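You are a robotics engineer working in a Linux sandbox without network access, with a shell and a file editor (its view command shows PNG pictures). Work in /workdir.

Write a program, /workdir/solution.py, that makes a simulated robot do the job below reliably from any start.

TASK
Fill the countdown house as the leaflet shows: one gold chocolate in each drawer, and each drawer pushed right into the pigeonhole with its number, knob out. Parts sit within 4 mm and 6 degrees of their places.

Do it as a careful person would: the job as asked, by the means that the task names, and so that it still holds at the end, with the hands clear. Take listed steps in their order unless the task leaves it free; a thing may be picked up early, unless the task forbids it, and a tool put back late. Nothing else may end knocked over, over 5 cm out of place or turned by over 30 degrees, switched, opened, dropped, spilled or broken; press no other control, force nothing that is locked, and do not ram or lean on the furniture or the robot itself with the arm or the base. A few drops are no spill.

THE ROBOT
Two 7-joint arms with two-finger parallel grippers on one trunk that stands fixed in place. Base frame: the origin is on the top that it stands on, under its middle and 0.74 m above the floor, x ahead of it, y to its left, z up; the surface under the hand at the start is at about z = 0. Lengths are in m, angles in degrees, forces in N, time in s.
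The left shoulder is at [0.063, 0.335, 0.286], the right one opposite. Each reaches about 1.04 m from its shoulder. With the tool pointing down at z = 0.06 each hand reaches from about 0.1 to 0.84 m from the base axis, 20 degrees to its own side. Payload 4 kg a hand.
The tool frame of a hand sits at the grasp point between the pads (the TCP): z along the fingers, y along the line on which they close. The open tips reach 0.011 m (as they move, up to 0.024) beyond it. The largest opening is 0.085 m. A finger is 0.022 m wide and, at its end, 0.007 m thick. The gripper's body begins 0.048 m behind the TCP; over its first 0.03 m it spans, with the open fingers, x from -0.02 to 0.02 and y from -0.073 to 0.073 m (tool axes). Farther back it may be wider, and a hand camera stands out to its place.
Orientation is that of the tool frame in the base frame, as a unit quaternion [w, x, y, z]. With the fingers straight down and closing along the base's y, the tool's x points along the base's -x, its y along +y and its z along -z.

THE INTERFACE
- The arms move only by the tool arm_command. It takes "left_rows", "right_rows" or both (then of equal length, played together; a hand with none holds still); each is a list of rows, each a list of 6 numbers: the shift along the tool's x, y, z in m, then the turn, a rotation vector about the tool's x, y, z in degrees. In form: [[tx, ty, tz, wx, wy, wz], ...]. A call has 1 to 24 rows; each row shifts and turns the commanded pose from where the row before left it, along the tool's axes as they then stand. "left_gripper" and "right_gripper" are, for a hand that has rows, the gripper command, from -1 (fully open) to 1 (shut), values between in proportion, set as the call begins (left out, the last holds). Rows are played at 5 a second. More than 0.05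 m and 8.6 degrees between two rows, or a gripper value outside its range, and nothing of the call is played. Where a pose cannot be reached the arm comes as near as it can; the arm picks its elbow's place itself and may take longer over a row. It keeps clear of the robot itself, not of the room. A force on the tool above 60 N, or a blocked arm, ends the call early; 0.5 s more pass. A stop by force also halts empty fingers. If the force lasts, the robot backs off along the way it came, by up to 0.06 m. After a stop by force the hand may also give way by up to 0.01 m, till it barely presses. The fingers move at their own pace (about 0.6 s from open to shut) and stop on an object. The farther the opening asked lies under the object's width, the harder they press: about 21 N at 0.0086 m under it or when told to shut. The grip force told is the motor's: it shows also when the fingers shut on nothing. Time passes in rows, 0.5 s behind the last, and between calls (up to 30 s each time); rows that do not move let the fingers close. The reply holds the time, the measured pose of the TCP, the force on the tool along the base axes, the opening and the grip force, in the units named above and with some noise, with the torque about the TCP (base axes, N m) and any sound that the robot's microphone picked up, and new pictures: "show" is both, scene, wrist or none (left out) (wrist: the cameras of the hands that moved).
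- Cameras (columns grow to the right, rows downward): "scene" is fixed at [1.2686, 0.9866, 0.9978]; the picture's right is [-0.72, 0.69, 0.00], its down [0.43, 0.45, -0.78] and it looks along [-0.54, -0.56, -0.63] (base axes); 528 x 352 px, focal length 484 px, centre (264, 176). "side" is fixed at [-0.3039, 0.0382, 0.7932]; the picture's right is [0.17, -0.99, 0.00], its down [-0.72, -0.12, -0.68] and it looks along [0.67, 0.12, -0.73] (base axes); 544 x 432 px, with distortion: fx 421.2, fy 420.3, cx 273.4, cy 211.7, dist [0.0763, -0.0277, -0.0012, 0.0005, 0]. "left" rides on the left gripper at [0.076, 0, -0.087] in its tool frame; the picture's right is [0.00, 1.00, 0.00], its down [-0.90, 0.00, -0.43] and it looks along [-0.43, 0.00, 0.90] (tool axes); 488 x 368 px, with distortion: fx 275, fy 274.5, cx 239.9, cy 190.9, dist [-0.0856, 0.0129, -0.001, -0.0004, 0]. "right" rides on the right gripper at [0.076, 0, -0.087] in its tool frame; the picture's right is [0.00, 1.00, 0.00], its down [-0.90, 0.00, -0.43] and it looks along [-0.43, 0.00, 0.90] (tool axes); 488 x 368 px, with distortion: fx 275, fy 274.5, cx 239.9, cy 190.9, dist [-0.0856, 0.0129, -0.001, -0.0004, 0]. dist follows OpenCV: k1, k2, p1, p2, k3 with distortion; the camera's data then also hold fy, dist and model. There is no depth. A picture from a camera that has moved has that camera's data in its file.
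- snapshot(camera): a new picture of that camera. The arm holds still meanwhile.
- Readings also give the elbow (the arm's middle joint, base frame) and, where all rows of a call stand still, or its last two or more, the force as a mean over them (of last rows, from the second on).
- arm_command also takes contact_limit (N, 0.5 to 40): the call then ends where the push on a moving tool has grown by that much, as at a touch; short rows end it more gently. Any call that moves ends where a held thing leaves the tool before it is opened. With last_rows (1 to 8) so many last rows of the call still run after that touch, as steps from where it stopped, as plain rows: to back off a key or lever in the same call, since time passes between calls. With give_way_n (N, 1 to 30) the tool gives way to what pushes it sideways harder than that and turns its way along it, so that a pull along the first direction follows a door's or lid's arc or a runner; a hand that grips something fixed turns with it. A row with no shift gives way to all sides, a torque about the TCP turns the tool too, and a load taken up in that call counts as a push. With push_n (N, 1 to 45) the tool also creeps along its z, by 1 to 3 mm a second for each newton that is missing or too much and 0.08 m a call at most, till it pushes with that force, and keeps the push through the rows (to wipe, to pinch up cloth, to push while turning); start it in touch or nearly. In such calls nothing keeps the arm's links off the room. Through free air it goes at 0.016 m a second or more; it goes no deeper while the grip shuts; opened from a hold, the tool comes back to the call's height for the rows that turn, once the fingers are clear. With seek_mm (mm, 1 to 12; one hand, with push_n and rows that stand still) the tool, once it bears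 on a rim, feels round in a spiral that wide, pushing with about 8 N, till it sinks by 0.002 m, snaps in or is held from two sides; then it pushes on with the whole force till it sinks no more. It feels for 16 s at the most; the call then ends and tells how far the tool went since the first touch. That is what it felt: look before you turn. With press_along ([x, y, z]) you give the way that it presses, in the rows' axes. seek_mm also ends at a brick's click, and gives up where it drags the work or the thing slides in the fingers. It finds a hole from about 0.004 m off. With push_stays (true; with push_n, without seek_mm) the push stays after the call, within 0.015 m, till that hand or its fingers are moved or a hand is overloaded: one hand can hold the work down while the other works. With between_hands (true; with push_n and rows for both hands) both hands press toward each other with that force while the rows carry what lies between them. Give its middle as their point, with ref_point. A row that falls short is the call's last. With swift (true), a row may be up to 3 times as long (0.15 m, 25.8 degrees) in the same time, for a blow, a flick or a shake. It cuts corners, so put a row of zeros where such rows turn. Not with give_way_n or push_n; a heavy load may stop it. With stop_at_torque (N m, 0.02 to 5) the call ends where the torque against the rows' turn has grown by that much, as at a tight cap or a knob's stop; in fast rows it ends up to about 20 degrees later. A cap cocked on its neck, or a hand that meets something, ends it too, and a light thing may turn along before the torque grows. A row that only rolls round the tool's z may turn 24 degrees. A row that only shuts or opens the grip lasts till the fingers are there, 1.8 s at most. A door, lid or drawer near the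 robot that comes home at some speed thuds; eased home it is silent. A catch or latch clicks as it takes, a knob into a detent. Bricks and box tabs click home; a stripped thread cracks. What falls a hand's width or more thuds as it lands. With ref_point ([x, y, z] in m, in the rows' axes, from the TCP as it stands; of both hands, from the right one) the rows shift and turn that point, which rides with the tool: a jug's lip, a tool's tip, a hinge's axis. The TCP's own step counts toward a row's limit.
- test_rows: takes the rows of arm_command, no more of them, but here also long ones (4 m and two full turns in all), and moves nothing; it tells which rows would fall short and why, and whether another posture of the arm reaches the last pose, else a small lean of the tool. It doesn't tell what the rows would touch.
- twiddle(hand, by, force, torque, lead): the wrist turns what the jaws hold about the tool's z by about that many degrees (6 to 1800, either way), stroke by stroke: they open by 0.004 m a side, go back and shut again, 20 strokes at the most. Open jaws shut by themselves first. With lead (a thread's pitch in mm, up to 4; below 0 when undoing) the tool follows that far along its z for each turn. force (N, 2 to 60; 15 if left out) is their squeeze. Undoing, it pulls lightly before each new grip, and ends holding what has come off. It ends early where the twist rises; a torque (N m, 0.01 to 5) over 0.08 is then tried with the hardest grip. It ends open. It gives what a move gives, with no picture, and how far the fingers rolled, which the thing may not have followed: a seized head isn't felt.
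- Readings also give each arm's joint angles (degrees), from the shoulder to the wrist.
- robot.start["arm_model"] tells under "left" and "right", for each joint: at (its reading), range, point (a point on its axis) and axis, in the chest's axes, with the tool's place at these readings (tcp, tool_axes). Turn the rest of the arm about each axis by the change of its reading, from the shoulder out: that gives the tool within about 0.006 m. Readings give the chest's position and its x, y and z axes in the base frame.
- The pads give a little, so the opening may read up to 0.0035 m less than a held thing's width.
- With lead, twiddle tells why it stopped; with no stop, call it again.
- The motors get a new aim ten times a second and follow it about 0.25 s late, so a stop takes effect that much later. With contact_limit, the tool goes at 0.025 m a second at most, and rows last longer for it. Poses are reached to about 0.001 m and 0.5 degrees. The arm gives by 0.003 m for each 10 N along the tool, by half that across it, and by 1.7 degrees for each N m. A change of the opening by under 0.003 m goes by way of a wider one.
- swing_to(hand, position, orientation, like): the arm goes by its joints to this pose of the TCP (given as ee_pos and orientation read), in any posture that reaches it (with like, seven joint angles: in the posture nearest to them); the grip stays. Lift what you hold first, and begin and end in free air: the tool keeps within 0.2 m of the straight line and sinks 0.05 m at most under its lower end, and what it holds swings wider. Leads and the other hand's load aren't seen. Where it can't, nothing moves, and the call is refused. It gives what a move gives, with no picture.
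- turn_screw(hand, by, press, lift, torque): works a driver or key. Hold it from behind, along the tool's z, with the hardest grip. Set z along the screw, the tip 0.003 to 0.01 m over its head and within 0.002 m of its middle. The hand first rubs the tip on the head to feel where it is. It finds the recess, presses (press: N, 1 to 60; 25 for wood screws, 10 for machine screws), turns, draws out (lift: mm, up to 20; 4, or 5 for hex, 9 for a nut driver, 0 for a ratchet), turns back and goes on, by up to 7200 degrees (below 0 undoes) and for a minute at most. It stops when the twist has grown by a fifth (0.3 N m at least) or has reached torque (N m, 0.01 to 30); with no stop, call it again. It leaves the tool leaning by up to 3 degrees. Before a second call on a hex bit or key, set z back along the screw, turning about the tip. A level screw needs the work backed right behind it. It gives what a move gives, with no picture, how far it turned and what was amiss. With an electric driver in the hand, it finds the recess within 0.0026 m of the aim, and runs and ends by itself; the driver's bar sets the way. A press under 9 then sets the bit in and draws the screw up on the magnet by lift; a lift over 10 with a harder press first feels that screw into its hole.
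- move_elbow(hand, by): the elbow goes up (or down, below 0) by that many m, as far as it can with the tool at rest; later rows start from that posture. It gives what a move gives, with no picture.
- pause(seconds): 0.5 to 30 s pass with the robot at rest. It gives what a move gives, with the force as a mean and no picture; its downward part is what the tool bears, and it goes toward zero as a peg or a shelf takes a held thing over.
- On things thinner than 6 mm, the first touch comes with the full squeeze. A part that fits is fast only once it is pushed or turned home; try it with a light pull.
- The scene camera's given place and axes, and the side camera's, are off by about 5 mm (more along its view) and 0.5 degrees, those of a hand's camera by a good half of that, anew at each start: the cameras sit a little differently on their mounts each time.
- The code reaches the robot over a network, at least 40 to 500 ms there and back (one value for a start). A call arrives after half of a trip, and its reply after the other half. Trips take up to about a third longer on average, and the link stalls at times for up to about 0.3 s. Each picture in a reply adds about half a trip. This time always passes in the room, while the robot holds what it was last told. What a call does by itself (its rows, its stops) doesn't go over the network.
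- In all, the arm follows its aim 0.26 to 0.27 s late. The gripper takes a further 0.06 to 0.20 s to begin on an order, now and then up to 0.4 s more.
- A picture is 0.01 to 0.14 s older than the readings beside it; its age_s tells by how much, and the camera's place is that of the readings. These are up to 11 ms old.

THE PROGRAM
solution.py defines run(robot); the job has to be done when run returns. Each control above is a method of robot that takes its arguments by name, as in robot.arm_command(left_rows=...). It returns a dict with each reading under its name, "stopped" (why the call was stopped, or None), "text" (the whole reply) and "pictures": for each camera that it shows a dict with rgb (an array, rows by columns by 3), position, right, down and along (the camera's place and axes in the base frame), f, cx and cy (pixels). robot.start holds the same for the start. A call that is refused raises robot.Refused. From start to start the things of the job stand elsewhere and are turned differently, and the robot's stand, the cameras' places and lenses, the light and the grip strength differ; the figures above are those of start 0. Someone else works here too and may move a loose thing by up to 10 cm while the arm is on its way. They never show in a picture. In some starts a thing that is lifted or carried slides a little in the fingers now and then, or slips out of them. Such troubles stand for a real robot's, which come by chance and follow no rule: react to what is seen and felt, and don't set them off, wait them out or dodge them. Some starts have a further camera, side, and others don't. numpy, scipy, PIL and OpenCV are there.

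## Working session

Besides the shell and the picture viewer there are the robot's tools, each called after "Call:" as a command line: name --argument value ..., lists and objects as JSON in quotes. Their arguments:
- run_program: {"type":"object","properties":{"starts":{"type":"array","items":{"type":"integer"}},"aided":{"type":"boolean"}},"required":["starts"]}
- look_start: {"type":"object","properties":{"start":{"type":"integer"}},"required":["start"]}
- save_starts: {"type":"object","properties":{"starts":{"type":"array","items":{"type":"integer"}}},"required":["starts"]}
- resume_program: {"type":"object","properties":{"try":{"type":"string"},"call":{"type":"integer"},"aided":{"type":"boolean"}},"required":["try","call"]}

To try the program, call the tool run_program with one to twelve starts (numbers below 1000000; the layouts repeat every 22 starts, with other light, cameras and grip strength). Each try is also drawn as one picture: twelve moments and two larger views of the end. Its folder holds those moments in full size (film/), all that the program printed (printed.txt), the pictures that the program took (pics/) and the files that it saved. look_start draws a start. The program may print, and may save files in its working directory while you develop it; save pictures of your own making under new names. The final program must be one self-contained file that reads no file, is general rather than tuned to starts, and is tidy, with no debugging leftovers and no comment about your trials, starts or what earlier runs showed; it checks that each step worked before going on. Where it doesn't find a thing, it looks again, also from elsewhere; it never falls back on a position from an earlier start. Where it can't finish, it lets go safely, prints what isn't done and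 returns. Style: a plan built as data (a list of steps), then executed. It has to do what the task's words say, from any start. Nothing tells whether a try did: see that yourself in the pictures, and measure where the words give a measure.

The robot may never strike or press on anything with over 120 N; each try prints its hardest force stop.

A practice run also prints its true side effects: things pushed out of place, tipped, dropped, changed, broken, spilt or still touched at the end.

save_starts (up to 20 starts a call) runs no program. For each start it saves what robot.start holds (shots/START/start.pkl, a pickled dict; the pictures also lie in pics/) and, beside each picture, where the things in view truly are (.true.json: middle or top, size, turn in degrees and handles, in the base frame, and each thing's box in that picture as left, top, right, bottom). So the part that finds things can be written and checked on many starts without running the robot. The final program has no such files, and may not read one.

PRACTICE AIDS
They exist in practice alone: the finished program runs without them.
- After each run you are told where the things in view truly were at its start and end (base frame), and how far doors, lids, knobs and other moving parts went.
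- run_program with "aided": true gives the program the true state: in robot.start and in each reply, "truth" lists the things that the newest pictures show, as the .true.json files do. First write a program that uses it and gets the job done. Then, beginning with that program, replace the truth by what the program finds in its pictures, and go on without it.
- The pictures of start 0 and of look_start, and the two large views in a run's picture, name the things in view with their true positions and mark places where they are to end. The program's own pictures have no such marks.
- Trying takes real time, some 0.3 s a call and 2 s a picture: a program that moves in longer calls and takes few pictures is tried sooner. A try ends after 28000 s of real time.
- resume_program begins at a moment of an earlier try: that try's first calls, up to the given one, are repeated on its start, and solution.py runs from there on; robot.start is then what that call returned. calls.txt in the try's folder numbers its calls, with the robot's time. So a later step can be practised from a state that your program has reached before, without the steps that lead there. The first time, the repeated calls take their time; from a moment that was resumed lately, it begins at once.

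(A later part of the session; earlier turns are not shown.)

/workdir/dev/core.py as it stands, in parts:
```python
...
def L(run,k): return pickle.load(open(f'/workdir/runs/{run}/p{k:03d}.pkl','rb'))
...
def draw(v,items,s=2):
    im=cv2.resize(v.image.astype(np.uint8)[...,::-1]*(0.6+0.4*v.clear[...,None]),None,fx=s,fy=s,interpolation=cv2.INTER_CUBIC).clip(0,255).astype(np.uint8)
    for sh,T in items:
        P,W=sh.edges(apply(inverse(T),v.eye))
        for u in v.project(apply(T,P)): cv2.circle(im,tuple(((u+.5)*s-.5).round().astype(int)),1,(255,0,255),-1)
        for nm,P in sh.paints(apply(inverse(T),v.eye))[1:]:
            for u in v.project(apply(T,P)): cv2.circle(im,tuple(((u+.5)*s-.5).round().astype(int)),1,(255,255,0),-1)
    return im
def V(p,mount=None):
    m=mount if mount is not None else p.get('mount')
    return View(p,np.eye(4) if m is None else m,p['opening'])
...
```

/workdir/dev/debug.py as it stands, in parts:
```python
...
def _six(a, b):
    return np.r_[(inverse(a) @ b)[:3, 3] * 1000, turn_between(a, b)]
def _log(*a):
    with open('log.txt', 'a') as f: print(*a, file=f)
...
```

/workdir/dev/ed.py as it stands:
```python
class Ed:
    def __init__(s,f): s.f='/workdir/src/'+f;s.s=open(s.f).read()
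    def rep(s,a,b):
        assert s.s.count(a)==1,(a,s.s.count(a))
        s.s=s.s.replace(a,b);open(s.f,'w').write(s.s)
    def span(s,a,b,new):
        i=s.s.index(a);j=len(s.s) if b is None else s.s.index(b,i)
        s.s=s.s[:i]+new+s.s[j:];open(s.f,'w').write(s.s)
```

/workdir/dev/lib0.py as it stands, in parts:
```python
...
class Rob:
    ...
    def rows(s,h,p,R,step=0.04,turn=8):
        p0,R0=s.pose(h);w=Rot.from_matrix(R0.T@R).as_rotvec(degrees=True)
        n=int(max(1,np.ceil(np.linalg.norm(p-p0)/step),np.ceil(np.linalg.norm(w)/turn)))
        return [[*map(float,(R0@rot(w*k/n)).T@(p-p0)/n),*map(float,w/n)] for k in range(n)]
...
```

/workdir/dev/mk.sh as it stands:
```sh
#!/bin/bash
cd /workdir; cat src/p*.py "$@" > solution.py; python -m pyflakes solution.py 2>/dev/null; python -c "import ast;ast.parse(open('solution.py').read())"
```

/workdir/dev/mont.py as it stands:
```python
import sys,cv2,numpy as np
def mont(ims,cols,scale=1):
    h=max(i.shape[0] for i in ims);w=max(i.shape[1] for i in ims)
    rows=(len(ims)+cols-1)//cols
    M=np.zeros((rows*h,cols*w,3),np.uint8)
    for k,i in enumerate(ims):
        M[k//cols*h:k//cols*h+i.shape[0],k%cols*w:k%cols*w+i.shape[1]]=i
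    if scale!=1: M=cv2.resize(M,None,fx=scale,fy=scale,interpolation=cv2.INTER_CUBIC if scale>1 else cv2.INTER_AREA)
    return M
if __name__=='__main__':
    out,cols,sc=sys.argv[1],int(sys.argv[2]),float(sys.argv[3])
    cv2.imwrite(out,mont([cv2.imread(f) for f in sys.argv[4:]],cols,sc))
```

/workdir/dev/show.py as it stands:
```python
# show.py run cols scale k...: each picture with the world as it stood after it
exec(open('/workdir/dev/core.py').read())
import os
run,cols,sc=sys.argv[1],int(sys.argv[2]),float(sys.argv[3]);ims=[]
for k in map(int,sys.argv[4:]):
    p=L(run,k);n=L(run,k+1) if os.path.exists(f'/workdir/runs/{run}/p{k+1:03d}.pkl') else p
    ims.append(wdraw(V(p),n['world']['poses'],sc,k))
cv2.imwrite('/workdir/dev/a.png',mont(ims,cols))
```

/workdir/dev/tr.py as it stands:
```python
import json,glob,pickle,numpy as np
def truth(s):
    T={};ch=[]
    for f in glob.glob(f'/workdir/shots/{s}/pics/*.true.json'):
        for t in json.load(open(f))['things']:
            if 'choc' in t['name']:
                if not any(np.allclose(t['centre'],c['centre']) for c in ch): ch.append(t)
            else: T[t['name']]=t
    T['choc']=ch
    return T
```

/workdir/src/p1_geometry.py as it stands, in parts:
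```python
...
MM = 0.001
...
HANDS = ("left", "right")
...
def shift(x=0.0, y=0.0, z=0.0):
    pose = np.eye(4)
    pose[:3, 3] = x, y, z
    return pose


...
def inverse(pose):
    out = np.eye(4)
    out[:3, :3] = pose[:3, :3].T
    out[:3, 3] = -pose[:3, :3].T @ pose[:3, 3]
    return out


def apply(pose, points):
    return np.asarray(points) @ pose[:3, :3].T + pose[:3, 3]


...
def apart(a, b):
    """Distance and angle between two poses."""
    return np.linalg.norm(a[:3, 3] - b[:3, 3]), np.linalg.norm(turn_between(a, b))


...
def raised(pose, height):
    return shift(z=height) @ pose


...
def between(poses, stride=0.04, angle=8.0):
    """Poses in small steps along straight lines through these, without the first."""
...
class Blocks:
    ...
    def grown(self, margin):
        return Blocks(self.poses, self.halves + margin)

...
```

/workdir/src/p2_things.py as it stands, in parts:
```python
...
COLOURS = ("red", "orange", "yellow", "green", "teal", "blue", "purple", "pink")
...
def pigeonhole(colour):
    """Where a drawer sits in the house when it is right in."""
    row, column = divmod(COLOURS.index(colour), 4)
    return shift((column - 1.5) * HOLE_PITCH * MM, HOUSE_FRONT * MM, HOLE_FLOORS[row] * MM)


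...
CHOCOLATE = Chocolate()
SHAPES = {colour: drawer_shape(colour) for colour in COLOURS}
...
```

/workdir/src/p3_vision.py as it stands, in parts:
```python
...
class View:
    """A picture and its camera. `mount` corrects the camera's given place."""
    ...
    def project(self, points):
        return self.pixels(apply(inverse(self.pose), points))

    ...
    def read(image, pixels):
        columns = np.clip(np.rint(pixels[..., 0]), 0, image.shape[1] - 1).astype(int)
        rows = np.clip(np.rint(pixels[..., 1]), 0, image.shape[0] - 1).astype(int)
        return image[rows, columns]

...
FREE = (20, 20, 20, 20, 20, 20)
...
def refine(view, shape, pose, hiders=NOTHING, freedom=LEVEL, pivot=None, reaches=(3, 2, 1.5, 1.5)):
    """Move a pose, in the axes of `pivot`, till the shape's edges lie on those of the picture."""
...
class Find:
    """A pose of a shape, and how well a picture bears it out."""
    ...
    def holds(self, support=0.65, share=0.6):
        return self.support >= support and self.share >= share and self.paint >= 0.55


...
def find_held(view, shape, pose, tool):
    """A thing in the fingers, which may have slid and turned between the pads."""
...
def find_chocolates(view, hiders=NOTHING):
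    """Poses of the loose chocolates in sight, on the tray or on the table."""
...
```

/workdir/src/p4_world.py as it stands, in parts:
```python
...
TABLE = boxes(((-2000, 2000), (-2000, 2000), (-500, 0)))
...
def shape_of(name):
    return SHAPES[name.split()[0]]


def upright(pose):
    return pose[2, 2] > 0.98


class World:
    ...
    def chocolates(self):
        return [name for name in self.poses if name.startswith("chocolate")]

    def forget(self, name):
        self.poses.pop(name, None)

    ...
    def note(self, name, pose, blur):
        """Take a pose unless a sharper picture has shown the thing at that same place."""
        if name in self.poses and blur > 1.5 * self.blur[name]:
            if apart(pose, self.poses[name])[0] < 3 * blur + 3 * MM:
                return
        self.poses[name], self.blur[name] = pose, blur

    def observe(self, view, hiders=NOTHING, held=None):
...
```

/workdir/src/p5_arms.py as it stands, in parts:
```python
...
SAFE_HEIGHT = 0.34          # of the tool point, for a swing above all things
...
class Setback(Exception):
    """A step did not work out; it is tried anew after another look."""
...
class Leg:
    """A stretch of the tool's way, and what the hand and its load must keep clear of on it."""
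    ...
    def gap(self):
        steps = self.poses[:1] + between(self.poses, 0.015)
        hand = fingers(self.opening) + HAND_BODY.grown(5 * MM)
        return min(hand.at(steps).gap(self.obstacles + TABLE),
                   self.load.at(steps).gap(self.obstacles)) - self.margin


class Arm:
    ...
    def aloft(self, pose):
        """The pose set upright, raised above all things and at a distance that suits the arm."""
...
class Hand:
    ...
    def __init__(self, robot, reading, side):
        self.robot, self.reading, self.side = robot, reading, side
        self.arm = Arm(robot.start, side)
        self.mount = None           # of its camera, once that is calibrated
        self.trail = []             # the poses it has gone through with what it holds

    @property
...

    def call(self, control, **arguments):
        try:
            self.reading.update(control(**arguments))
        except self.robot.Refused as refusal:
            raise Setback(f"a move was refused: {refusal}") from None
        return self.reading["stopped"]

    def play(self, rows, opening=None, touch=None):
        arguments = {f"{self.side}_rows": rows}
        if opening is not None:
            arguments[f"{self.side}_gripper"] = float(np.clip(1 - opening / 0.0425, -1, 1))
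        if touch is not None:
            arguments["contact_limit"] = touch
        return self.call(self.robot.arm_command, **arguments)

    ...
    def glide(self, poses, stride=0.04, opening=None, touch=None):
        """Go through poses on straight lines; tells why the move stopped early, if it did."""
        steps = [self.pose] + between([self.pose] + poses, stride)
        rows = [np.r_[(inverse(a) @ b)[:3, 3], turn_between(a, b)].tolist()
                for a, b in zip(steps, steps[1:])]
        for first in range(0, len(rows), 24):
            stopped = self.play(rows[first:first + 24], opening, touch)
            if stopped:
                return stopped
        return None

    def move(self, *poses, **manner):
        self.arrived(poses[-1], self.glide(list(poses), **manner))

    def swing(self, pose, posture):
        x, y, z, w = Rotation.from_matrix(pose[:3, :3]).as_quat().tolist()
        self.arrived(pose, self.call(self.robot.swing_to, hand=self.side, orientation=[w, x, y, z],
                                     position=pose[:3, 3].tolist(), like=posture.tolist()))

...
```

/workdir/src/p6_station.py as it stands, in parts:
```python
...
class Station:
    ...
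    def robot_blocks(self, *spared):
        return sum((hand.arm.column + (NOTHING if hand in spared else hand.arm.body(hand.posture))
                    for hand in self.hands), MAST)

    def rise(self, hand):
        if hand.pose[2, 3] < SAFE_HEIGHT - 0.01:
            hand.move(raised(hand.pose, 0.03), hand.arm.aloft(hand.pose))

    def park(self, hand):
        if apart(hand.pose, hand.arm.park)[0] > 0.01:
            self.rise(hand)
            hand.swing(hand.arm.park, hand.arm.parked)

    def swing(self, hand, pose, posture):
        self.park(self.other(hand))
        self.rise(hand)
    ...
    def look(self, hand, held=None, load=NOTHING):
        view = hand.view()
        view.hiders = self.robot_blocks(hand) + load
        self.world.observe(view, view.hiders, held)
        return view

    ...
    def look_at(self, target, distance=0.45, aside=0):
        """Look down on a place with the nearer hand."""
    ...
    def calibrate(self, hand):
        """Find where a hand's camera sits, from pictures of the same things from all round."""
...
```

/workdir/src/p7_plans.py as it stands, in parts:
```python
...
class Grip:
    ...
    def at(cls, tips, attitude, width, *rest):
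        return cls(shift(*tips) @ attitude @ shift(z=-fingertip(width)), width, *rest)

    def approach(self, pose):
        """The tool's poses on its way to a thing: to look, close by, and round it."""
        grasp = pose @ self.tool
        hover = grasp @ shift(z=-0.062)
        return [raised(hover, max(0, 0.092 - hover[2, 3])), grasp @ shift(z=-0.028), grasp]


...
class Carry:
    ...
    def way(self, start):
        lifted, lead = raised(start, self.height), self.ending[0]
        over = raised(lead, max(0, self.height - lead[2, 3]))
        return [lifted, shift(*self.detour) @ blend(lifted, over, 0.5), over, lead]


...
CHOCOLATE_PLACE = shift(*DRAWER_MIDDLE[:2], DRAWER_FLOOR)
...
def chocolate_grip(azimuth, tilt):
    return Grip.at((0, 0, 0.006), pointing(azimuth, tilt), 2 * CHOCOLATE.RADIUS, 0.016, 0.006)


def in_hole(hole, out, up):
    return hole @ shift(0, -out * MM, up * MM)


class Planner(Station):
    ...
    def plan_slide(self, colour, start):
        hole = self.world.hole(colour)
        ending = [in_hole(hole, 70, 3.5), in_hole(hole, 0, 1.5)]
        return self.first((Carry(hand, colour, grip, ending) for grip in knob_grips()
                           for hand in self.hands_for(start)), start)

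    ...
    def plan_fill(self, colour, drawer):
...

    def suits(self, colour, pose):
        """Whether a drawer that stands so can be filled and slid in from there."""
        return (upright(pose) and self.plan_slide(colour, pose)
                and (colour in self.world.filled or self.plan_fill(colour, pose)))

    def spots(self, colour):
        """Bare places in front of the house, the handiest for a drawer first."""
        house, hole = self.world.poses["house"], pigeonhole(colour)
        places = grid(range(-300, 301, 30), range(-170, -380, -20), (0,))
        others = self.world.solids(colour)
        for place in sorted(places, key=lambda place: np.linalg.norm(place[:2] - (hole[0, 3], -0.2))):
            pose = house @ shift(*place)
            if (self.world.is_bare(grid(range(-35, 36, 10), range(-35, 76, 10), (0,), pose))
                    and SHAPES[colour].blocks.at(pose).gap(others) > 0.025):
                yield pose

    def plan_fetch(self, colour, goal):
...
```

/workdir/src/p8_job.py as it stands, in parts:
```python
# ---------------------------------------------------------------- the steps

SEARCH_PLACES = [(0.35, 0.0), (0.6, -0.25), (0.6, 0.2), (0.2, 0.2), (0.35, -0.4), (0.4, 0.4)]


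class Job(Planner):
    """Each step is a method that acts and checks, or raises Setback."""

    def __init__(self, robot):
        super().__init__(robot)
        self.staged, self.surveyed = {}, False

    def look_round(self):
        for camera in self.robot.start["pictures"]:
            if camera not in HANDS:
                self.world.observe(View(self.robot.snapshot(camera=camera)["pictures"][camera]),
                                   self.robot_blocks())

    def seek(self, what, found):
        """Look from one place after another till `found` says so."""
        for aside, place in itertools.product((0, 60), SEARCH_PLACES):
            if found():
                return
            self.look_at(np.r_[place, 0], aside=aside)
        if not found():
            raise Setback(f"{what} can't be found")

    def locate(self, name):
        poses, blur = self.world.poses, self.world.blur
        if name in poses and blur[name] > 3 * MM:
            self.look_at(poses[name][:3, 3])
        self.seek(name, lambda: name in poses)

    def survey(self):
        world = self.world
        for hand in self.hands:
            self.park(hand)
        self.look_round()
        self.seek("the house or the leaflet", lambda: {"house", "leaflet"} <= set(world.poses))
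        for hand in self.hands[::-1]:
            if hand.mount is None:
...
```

```bash
cd /workdir/runs/007_start1; tail -22 log.txt; ls . pics | head -80; tail -8 calls.txt
```

```text
  view 5 left
    82.8s cpu 10 left 2 [305.6 -58.3 340.7] [ 35.  24. -37.  74.  14.  86. 163.]  open 85.4 0N [0.8, -0.2, 0.5]  
    97.3s cpu 10 left swing [ 181.2 -151.2  339.7] [  77.   26.    2.   67.   -1.   87. -113.] [-0.  0. -0. -0.  0. -0. -0.] open 85.4 0N [0.0, 0.4, 0.2]  
    98.5s cpu 10 left 3 [ 245.5 -100.7  305.2] [  79.   26.    6.   75.   12.   85. -113.]  open 85.4 0N [0.3, -0.3, 0.2]  
  view 6 left
    100.8s cpu 11 left 3 [ 182.8 -151.5  341.8] [  77.   26.    2.   67.   -1.   88. -113.]  open 85.4 0N [-1.2, -0.5, 0.5]  
    106.9s cpu 11 left swing [208.5  64.6 340.5] [ 54.  -1.  -7. 101.  -0.  80.  -8.] [ 1. -0.  1.  0. -0.  0. -0.] open 85.4 0N [-0.3, -0.1, -0.5]  
    108.1s cpu 11 left 3 [258.6   1.8 304. ] [ 53.   2.  -7. 108.   3.  56. -10.]  open 85.4 0N [-0.9, -0.8, 0.2]  
  view 7 left
    110.2s cpu 12 left 3 [209.8  62.1 342.7] [ 52.  -1.  -8. 101.  -0.  79.  -8.]  open 85.4 0N [0.1, 0.4, -0.2]  
    113.2s cpu 12 left swing [402.  335.4 450.3] [  6.   4.   9.  76.  -1. 100.   2.] [ 6. -0.  7.  0. -1. -0.  1.] open 85.4 0N [-0.1, 0.1, 0.4]  
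    116.2s cpu 12 right swing [ 728.6 -284.7  349.8] [ 5. 46.  5. 31. -4. 92.  2.] [ 1.  0.  2. -1. -1.  1.  0.] open 85.4 0N [-0.1, 1.0, -0.8]  
  view 8 right
STEP bring red
STEP fill red
    122.3s cpu 13 right swing [272.5 102.7 339.8] [66. 24.  3. 71. -1. 86. 75.] [-1. -0. -1.  0.  0. -0. -0.] open 85.4 0N [0.1, -0.8, -0.3]  
    124.3s cpu 13 right 7 [270.6 102.9  97.1] [65. 37.  2. 96. -1. 47. 75.]  open 40.4 0N [-0.3, -0.4, 0.2]  
  view 9 right
    127.6s cpu 13 right 2 [272.1 102.8  33.5] [65. 44.  2. 98. -2. 38. 76.]  open 40.4 0N [1.3, -0.3, -0.3]  
    129.0s cpu 13 right 2 [272.5 102.8  34. ] [65. 43.  2. 99. -3. 38. 76.]  open 22.9 11N [0.1, -0.8, -0.2]  
    130.2s cpu 13 right 3 [269.9 104.1  90.7] [65. 38.  2. 96. -2. 46. 75.]  open 22.9 12N [0.1, 0.6, 0.0]  
    134.8s cpu 13 right 24 [ 524.3 -250.7   86.8] [ 10.  37.   1. 100.  -0.  44. 128.]  open 17.8 0N [-0.3, -2.5, 0.5] stopped in row 21 (right hand): the held thing left the tool; the commanded pose is now th 
.:
calls.txt
film
film.png
log.txt
p000.pkl
p001.pkl
p002.pkl
p003.pkl
p004.pkl
p005.pkl
p006.pkl
p007.pkl
p008.pkl
p009.pkl
pics
printed.txt
solution.py

pics:
000_left.json
000_left.png
000_right.json
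000_right.png
000_scene.json
000_scene.png
000_side.json
000_side.png
005_scene.json
005_scene.png
006_side.json
006_side.png
010_right.json
010_right.png
015_right.json
015_right.png
020_right.json
020_right.png
025_right.json
025_right.png
032_left.json
032_left.png
037_left.json
037_left.png
042_left.json
042_left.png
047_left.json
047_left.png
052_right.json
052_right.png
056_right.json
056_right.png
40 116.2 s snapshot
41 122.3 s swing_to
42 124.3 s arm_command
43 124.3 s snapshot
44 127.6 s arm_command
45 129.0 s arm_command
46 130.2 s arm_command
47 134.8 s arm_command
```

View /workdir/runs/007_start1/film.png

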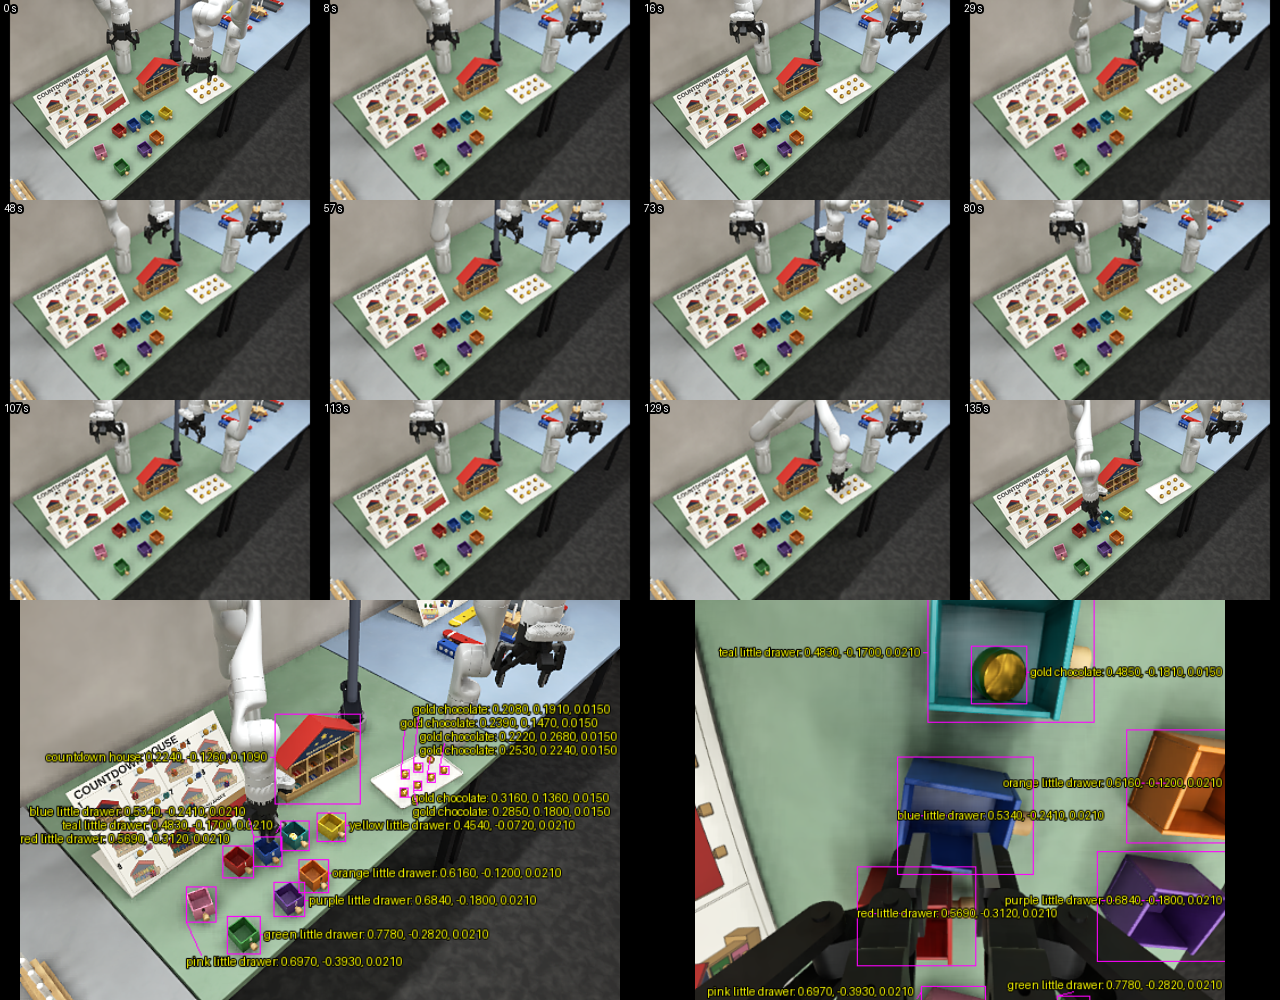

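```bash
cd /workdir/dev; export OMP_NUM_THREADS=1; python - <<'E'
from ed import Ed
e=Ed('p5_arms.py')
e.rep('''            stopped = self.play(rows[first:first + 24], opening, touch)
            if stopped:
                return stopped
        return None
''','''            if stopped := self.play(rows[first:first + 24], opening, touch):
                self.trail += steps[:np.argmin([apart(step, self.pose)[0] for step in steps])]
                return stopped
        self.trail += steps
        return None
''')
e.rep('''        self.trail = []             # the poses it has gone through with what it holds
''','''        self.carry = None           # what it is carrying
        self.trail = []             # the poses it has gone through with that
''')
e.rep('''    def call(self, control''','''    def holds(self, grip):
        return (-0.004 < self.opening - grip.width < 0.003
                and self.reading[f"{self.side}_grip_force"] > 4)

    def call(self, control''')
e=Ed('p7_plans.py')
e.rep('2 * CHOCOLATE.RADIUS, 0.016, 0.006)','2 * CHOCOLATE.RADIUS, 0.016, 0.009)')
e.span('    def suits(','    def spots(','''    def effort(self, colour, pose):
        """How far and high things must be carried to fill a drawer that stands so and slide it in."""
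        slide = upright(pose) and self.plan_slide(colour, pose)
        fill = slide and (slide if colour in self.world.filled else self.plan_fill(colour, pose))
        if not fill:
            return np.inf
        return apart(pose, self.world.hole(colour))[0] + 3 * (slide.height + fill.height)

''')
e=Ed('p6_station.py')
e.span('    def rise(self, hand):','    def park(','''    def rise(self, hand):
        """Draw a hand out from among the things, by the way that has the most room."""
        pose = hand.pose
        if pose[2, 3] < SAFE_HEIGHT - 0.01:
            room = self.room(hand)
            ways = [[clear, hand.arm.aloft(clear)] for clear in (
                pose, pose @ shift(z=-0.04), raised(pose, 0.05), raised(pose, 0.15))]
            hand.move(*max(ways, key=lambda way: round(Leg(
                between([pose] + way, 0.015)[1:] or way, hand.opening, room).gap(), 2)))

''')
open('/workdir/src/p8_job.py','w').write('''# ---------------------------------------------------------------- the steps

SEARCH_PLACES = [(0.35, 0.0), (0.6, -0.25), (0.6, 0.2), (0.2, 0.2), (0.35, -0.4), (0.4, 0.4)]


class Job(Planner):
    """Each step is a method that acts and checks, or raises Setback."""

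    def __init__(self, robot):
        super().__init__(robot)
        self.staged, self.surveyed = {}, False

    def look_round(self):
        for camera in self.robot.start["pictures"]:
            if camera not in HANDS:
                self.world.observe(View(self.robot.snapshot(camera=camera)["pictures"][camera]),
                                   self.robot_blocks())

    def seek(self, what, found):
        """Look from one place after another till `found` says so."""
        for aside, place in itertools.product((0, 60), SEARCH_PLACES):
            if found():
                return
            self.look_at(np.r_[place, 0], aside=aside)
        if not found():
            raise Setback(f"{what} can't be found")

    def locate(self, name):
        poses, blur = self.world.poses, self.world.blur
        if name in poses and blur[name] > 3 * MM:
            self.look_at(poses[name][:3, 3])
        self.seek(name, lambda: name in poses)

    def take(self, carry):
        """Go to a thing, look, grip and lift it."""
        hand, name, grip, world = carry.hand, carry.name, carry.grip, self.world
        opening = grip.width + grip.play
        self.swing(hand, hand.arm.aloft(grip.approach(world.poses[name])[0]), carry.posture)
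        for _ in range(3):
            last = world.poses[name]
            hand.move(grip.approach(last)[0], opening=opening)
            self.look(hand)
            distance, angle = apart(last, world.poses.get(name, TABLE.poses[0]))
            if distance > 0.02 or angle > 10:
                raise Setback(f"{name} is no longer where it was")
            if distance < 0.004:
                break
        start = world.poses[name]
        _, near, grasp = grip.approach(start)
        if Leg([hand.pose, near, grasp], opening, self.room(hand, name), 0.5 * MM).gap() < 0:
            raise Setback(f"the fingers have no room at {name}")
        hand.move(near, grasp, touch=4)
        hand.grip(grip.width - grip.squeeze)
        if not hand.holds(grip):
            hand.grip(opening)
            raise Setback(f"the grip on {name} failed")
        world.forget(name)
        hand.carry, hand.trail = carry, []
        hand.move(carry.way(start)[0] @ grip.tool, stride=0.02)
        return start

    def held(self, carry, tool):
        """Look at the thing in the hand; the tool's pose in its frame, and the view."""
        hand, shape = carry.hand, shape_of(carry.name)
        expected = hand.pose @ inverse(tool)
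        view = self.look(hand, carry.name, shape.blocks.at(expected).grown(0.004))
        find = find_held(view, shape, expected, hand.pose)
        _log('held', _six(expected, find.pose), find.support, find.share, find.paint)
        if not hand.holds(carry.grip) or not find.holds(0.6, 0.25):
            raise Setback(f"{carry.name} isn't seen in the fingers")
        return inverse(find.pose) @ hand.pose, view

    def convey(self, carry):
        """Take a thing to the pose for the look at its goal; the hold on it and the view there."""
        start = self.take(carry)
        carry.hand.move(*[pose @ carry.grip.tool for pose in carry.way(start)[1:]], stride=0.025)
        return self.held(carry, carry.grip.tool)

    def leave(self, hand, play):
        """Let go, draw back and look."""
        grip, hand.carry = hand.carry.grip, None
        hand.grip(grip.width + play)
        hand.move(*grip.approach(hand.pose @ inverse(grip.tool))[1::-1], stride=0.02)
        return self.look(hand)

    def recover(self):
        """Put back what a hand still holds, clear the hands and look for what was lost."""
        for hand in self.hands:
            carry = hand.carry
            if carry and hand.holds(carry.grip):
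                grasp, *way = hand.trail
                hand.glide([pose for pose in way[::-1] if apart(pose, grasp)[0] > 0.01])
                hand.glide([grasp], 0.004, touch=2)
                self.leave(hand, 0.008)
            elif carry:
                hand.carry, place = None, hand.pose[:3, 3] * (1, 1, 0)
                self.rise(hand)
                self.look_at(place, 0.35)
            self.rise(hand)

    def survey(self):
        world = self.world
        for hand in self.hands:
            self.park(hand)
        self.look_round()
        self.seek("the house or the leaflet", lambda: {"house", "leaflet"} <= set(world.poses))
        for hand in self.hands[::-1]:
            if hand.mount is None:
                self.calibrate(hand)
        for name in COLOURS:
            self.locate(name)
        self.surveyed = True

    def bring(self, colour):
        """See that a drawer stands upright, with room to work at it and if need be nearer the house."""
        world = self.world
        self.locate(colour)
        self.seek("a chocolate", lambda: colour in world.filled or world.chocolates())
        effort = self.effort(colour, world.poses[colour])
        goals = (pose for pose in self.spots(colour) if self.effort(colour, pose) < effort - 0.15)
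        carry = effort > 0.42 and next(filter(None, (self.plan_fetch(colour, goal)
                                                     for goal in itertools.islice(goals, 4))), None)
        if carry:
            tool, _ = self.convey(carry)
            carry.hand.move(carry.ending[1] @ tool, raised(carry.ending[2], 0.006) @ tool, stride=0.02)
            carry.hand.glide([raised(carry.ending[2], -0.001) @ tool], 0.002, touch=2)
            world.note(colour, carry.ending[2], 2 * MM)
            self.leave(carry.hand, 0.008)
            if colour not in world.poses:
                raise Setback(f"the {colour} drawer doesn't stand as it should")
        elif effort == np.inf:
            raise Setback(f"there is no way to fetch the {colour} drawer")
        self.staged[colour] = world.poses[colour]

    def fill(self, colour):
        world = self.world
        carry = self.plan_fill(colour, world.poses[colour])
        if carry is None:
            raise Setback(f"no chocolate can be brought to the {colour} drawer")
        drawer = world.poses[colour]
        tool, view = self.convey(carry)
        ending = [world.poses[colour] @ inverse(drawer) @ pose for pose in carry.ending]
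        carry.hand.move(ending[1] @ tool)
        carry.hand.glide([ending[2] @ tool], 0.004, touch=2)
        _log('release', _six(world.poses[colour], carry.hand.pose @ inverse(tool)))
        view = self.leave(carry.hand, 0.004)
        world.filled[colour] = CHOCOLATE_PLACE

    def slide_in(self, colour):
        world = self.world
        carry = self.plan_slide(colour, world.poses[colour])
        if carry is None:
            raise Setback(f"the {colour} drawer can't be taken to its pigeonhole")
        hand = carry.hand
        tool, view = self.convey(carry)
        for _ in range(3):
            house = refine(view, SHAPES["house"], world.poses["house"], view.hiders, FREE)
            hole = house @ pigeonhole(colour)
            _f = Find(view, SHAPES['house'], house, view.hiders); _log('house', _six(world.poses['house'], house), _f.support, _f.share, _six(hole, hand.pose @ inverse(tool)))
            distance, angle = apart(hand.pose, in_hole(hole, 64, 3.5) @ tool)
            if distance < 0.0012 and angle < 0.6:
                break
            hand.move(in_hole(hole, 64, 3.5) @ tool)
            tool, view = self.held(carry, tool)
        hand.move(in_hole(hole, 50, 3.5) @ tool, stride=0.003, touch=3)
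        hand.move(in_hole(hole, 20, 3) @ tool, in_hole(hole, 8, 1.5) @ tool, stride=0.005, touch=3)
        hand.glide([in_hole(hole, -10, 1.5) @ tool], 0.0015, touch=3)
        _log('depth', _six(hole, hand.pose @ inverse(tool)))
        world.housed.add(colour)
        self.leave(hand, 0.012)
''')
E
cat > e5.py <<'E'

def run(robot):
    job = Job(robot); w = job.world
    job.survey()
    for c in COLOURS[:3]:
        for step in (job.bring, job.fill, job.slide_in):
          for k in range(2):
            _log('STEP', step.__name__, c)
            try: step(c); break
            except Setback as e:
                print(c, step.__name__, e); _log('SETBACK', e); job.recover()
          else: return
    for h in job.hands: job.park(h)
E
./mk.sh dev/debug.py dev/e5.py
```

```text
(no output)
```

Call:
run_program --starts '[1]' --aided true

```text
start 1: the program crashed; ended at 203 s after 82 calls; force stops 0; side effects: none; picture: runs/008_start1/film.png
truly, at the start (base frame, m): countdown house middle [0.224, -0.126, 0.109], turned 128.0 degrees; red little drawer middle [0.569, -0.312, 0.021], turned 138.0 degrees; gold chocolate middle [0.316, 0.136, 0.015], turned 125.0 degrees; orange little drawer middle [0.616, -0.12, 0.021], turned 132.0 degrees; gold chocolate middle [0.285, 0.18, 0.015], turned 165.0 degrees; yellow little drawer middle [0.454, -0.072, 0.021], turned 137.0 degrees; gold chocolate middle [0.253, 0.224, 0.015], turned -155.0 degrees; green little drawer middle [0.778, -0.282, 0.021], turned 131.0 degrees; gold chocolate middle [0.222, 0.268, 0.015], turned -115.0 degrees; teal little drawer middle [0.483, -0.17, 0.021], turned 134.0 degrees; gold chocolate middle [0.27, 0.103, 0.015], turned -75.0 degrees; blue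 little drawer middle [0.534, -0.241, 0.021], turned 127.0 degrees; gold chocolate middle [0.239, 0.147, 0.015], turned -35.0 degrees; purple little drawer middle [0.684, -0.18, 0.021], turned 127.0 degrees; gold chocolate middle [0.208, 0.191, 0.015], turned 5.0 degrees; pink little drawer middle [0.697, -0.393, 0.021], turned 114.0 degrees
truly, at the end (base frame, m): countdown house middle [0.224, -0.126, 0.109], turned 128.0 degrees; red little drawer middle [0.362, -0.06, 0.021], turned 127.0 degrees; gold chocolate middle [0.316, 0.136, 0.015], turned 125.0 degrees; orange little drawer middle [0.616, -0.12, 0.021], turned 132.0 degrees; gold chocolate middle [0.285, 0.18, 0.015], turned 165.0 degrees; yellow little drawer middle [0.454, -0.072, 0.021], turned 137.0 degrees; gold chocolate middle [0.253, 0.224, 0.015], turned -155.0 degrees; green little drawer middle [0.778, -0.282, 0.021], turned 131.0 degrees; gold chocolate middle [0.222, 0.268, 0.015], turned -115.0 degrees; teal little drawer middle [0.483, -0.17, 0.021], turned 134.0 degrees; gold chocolate middle [0.351, -0.059, 0.015], turned -85.0 degrees; blue little drawer middle [0.534, -0.241, 0.021], turned 127.0 degrees; gold chocolate middle [0.239, 0.147, 0.015], turned -35.0 degrees; purple little drawer middle [0.684, -0.18, 0.021], turned 127.0 degrees; gold chocolate middle [0.208, 0.191, 0.015], turned 5.0 degrees; pink little drawer middle [0.697, -0.393, 0.021], turned 114.0 degrees
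red slide_in red isn't seen in the fingers
Traceback (most recent call last):
  File "solution.py", line 1572, in run
    try: step(c); break
         ~~~~^^^
  File "solution.py", line 1510, in slide_in
    carry = self.plan_slide(colour, world.poses[colour])
                                    ~~~~~~~~~~~^^^^^^^^
KeyError: 'red'
```

```bash
cd /workdir/runs/008_start1; sed -n '/STEP bring red/,$p' log.txt | cut -c1-230; cd /workdir/dev; export OMP_NUM_THREADS=1; python show.py 008_start1 3 1.3 9 10 11 12 13 14 15 16 17
```

```text
STEP bring red
    125.1s cpu 12 right swing [ 596.3 -236.6  340.4] [  38.   45.   74.   56.  -44.  104. -116.] [-0. -1. -3. -0.  3. -1. -1.] open 85.4 0N [0.6, 1.4, -0.1]  
    127.2s cpu 12 right 7 [ 579.7 -297.5   98.8] [  39.   66.   70.   72.  -44.   86. -109.]  open 61.2 0N [0.0, 0.2, -0.1]  
  view 9 right
    130.9s cpu 12 right 2 [ 570.3 -315.2   39.8] [  38.   70.   67.   77.  -46.   78. -106.]  open 61.2 0N [1.3, -0.3, 0.7]  
    132.6s cpu 12 right 2 [ 570.4 -315.1   40. ] [  38.   70.   67.   77.  -46.   78. -106.]  open 50.0 30N [-0.3, 0.3, 0.0]  
    133.8s cpu 12 right 3 [ 567.2 -313.7   96.4] [  39.   65.   70.   76.  -42.   83. -106.]  open 50.0 31N [0.6, 1.2, -0.3]  
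    137.4s cpu 12 right 15 [399.9 -29.6  96.4] [  74.   63.   72.   84.  -50.   91. -142.]  open 50.0 30N [-0.5, 0.4, -0.3]  
  view 10 right
held [-0.7 -1.1  2.3 -3.8 -0.  -0.6] 0.9508196721311475 0.6421052631578947 0.8181818
    139.6s cpu 13 right 5 [362.4 -58.5  44.1] [  76.   67.   70.   92.  -51.   86. -138.]  open 50.0 30N [0.9, -1.1, -0.8]  
    141.0s cpu 13 right 4 [362.6 -57.8  41.3] [  76.   68.   69.   92.  -51.   86. -138.]  open 50.0 30N [-0.1, 0.9, 0.6] stopped in row 4 (right hand): the force on the tool changed by as much as was asked; the  
    142.3s cpu 13 right 2 [362.6 -57.8  41.2] [  76.   68.   69.   92.  -51.   86. -138.]  open 58.0 0N [0.5, 0.3, -0.6]  
    143.7s cpu 13 right 4 [379.3 -44.1  98.1] [  75.   63.   71.   85.  -47.   92. -142.]  open 58.0 0N [-0.6, 0.9, 0.0]  
  view 11 right
STEP fill red
    146.8s cpu 13 right 8 [473.4  27.2 341.6] [  70.   47.   79.   55.  -48.  106. -155.]  open 58.0 0N [0.4, 0.6, -0.3]  
    158.6s cpu 13 right swing [272.8 102.5 339.6] [68. 24.  7. 71. -3. 86. 66.] [ 1. -0.  2.  0. -1. -0.  1.] open 58.0 0N [0.3, 0.3, 0.1]  
    160.5s cpu 13 right 7 [272.8 104.9  95.6] [66. 37.  4. 96. -4. 47. 67.]  open 40.1 0N [-0.1, 0.1, -0.6]  
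  view 12 right
    163.8s cpu 13 right 2 [271.4 105.1  33.6] [66. 44.  3. 98. -4. 38. 67.]  open 40.1 0N [0.0, 0.0, 1.1]  
    165.2s cpu 13 right 2 [271.5 105.1  33.8] [66. 44.  3. 98. -4. 38. 67.]  open 20.6 18N [-0.3, -0.4, -0.1]  
    166.2s cpu 13 right 2 [271.3 102.6  55. ] [66. 41.  3. 98. -3. 41. 66.]  open 20.6 18N [0.3, -0.3, 0.2]  
    169.4s cpu 13 right 13 [379.4 -97.8  86.4] [ 37.  30.   2. 114.  -1.  36.  93.]  open 20.6 18N [0.8, 0.3, 0.3]  
  view 13 right
held [ 4.5 -5.3 -8.8  0.   0.   0. ] 1.0 0.4722222222222222 0.75
    170.7s cpu 14 right 2 [349.9 -56.5  95.1] [ 44.  29.   2. 113.  -1.  38.  85.]  open 20.6 17N [-0.6, -0.9, 0.9]  
    172.7s cpu 14 right 7 [349.6 -58.2  67.6] [ 45.  32.   2. 114.  -3.  33.  87.]  open 20.6 18N [-0.6, -0.1, -0.4]  
release [   0.7   29.2   28.9    0.3    0.1 -127.6]
    174.1s cpu 14 right 2 [349.6 -58.1  67.7] [ 45.  32.   2. 114.  -3.  33.  87.]  open 27.5 0N [-1.2, -0.2, -0.2]  
    175.5s cpu 14 right 4 [350.3 -57.7 131.3] [ 44.  25.   2. 111.  -2.  44.  86.]  open 27.5 0N [-0.1, 1.0, 0.2]  
  view 14 right
STEP slide_in red
    177.9s cpu 14 right 7 [350.4 -58.6 337.7] [43. 12.  0. 87. -0. 81. 85.]  open 27.5 0N [0.2, -0.7, -1.1]  
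    183.1s cpu 14 right swing [475.3  22.6 340.3] [42. 33.  4. 54. -2. 92. -1.] [-0.  0.  0. -0. -0.  0.  0.] open 27.5 0N [1.1, 0.6, -0.1]  
    185.0s cpu 14 right 7 [419.8 -14.7  89. ] [41. 58.  2. 61. -3. 91. -2.]  open 33.5 0N [-0.4, 0.4, 0.3]  
  view 15 right
    188.7s cpu 14 right 2 [397.3 -32.1  32.6] [41. 59.  2. 70. -3. 80. -1.]  open 33.5 0N [-1.1, 0.5, -0.4]  
    190.1s cpu 14 right 2 [397.5 -32.2  32.8] [41. 59.  2. 70. -3. 80. -1.]  open 14.4 31N [1.6, 0.8, 0.2]  
    190.8s cpu 14 right 1 [395.3 -34.2  51.3] [41. 57.  2. 71. -3. 82. -1.]  open 14.4 30N [0.4, 0.1, -0.4]  
    192.8s cpu 14 right 7 [ 391.6 -106.9  120.7] [36. 46.  2. 81.  0. 84.  3.]  open 14.4 31N [-0.5, -0.4, -1.1]  
  view 16 right
held [ -0.4 -15.9   0.1  -4.6   1.   -0.5] 0.7 0.13157894736842105 0.9
SETBACK red isn't seen in the fingers
    195.7s cpu 15 right 9 [395.2 -32.2  52.5] [41. 57.  1. 71. -2. 82. -2.]  open 14.4 31N [0.1, 0.0, -0.8]  
    197.3s cpu 15 right 5 [398.4 -32.8  33.7] [41. 59.  1. 70. -2. 80. -2.]  open 14.4 31N [0.7, -0.6, -0.3]  
    198.5s cpu 15 right 2 [398.  -33.2  33.6] [41. 59.  1. 70. -2. 80. -2.]  open 22.2 0N [-0.2, 0.0, 0.1]  
    199.9s cpu 15 right 4 [421.7 -14.2  90.4] [41. 58.  1. 60. -2. 91. -2.]  open 22.2 0N [0.0, -0.4, -0.4]  
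  view 17 right
    202.9s cpu 15 right 8 [476.9  24.9 342.7] [41. 34.  1. 53. -0. 94. -2.]  open 22.2 0N [-0.1, -0.3, 0.0]  
STEP slide_in red
```

View /workdir/dev/a.png

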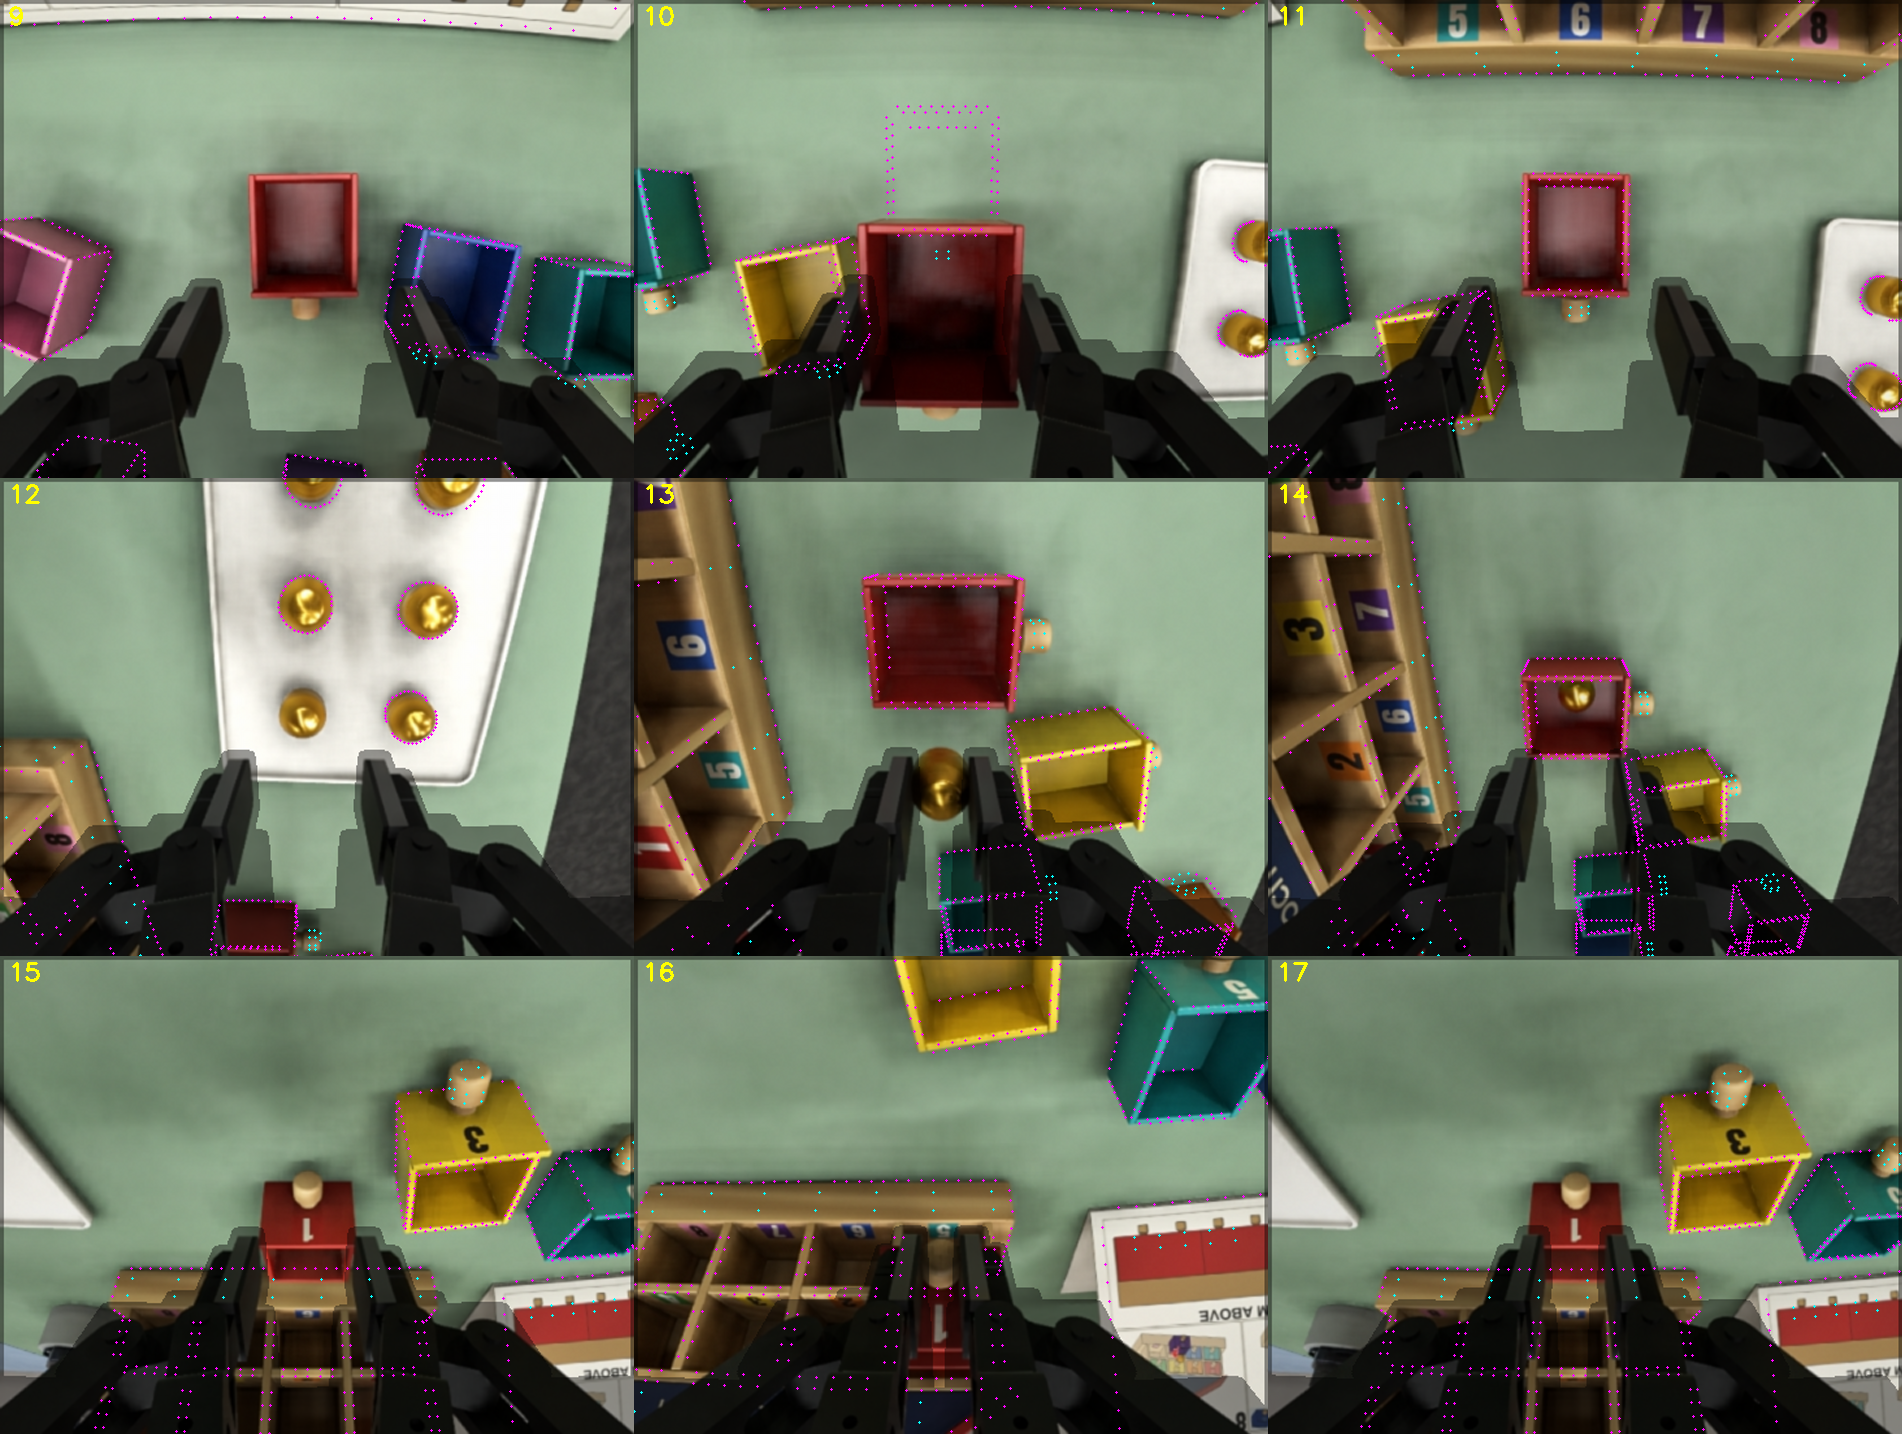

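```bash
cd /workdir/dev; export OMP_NUM_THREADS=1; cat > v2.py <<'E'
exec(open('/workdir/dev/core.py').read())
def crop(v,T,sh=CHOCOLATE,s=6,r=45):
    im=draw(v,[(sh,T)],s);u=v.project(apply(T,(0,0,.01))).round().astype(int)
    im=cv2.copyMakeBorder(im,r*s,r*s,r*s,r*s,0);return im[u[1]*s:(u[1]+2*r)*s,u[0]*s:(u[0]+2*r)*s]
p=L('008_start1',13);v=V(p);v.clear[:]=1
T=p['tool']@inverse(chocolate_grip(0,0).tool);ims=[crop(v,T)]
print(chocolate_grip(0,0).tool)
p=L('008_start1',12);v=V(p);w=L('008_start1',13)['world']
for P in find_chocolates(v): ims.append(crop(v,P));print(P[:3,3]*1000)
p=L('008_start1',14);v=V(p);ims.append(crop(v,shift(.351,-.059,.003)))
cv2.imwrite('a.png',mont(ims,3))
import json;print([t for t in p['truth'] if 'choc' in str(t)][:2])
E
python v2.py
```

```text
[[ 1.    0.    0.    0.  ]
 [ 0.   -1.   -0.    0.  ]
 [ 0.    0.   -1.    0.03]
 [ 0.    0.    0.    1.  ]]
[317.23 136.11   4.  ]
[285.69 180.14   4.  ]
[240.01 147.97   4.  ]
[270.99 103.94   4.  ]
[{'name': 'gold chocolate', 'centre': [0.316, 0.136, 0.015], 'size': [0.024, 0.024, 0.021], 'yaw': 125.0, 'tilt': 0, 'foot_top_z': [0.004, 0.025]}, {'name': 'gold chocolate', 'centre': [0.285, 0.18, 0.015], 'size': [0.024, 0.024, 0.021], 'yaw': 165.0, 'tilt': 0, 'foot_top_z': [0.004, 0.025]}]
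```

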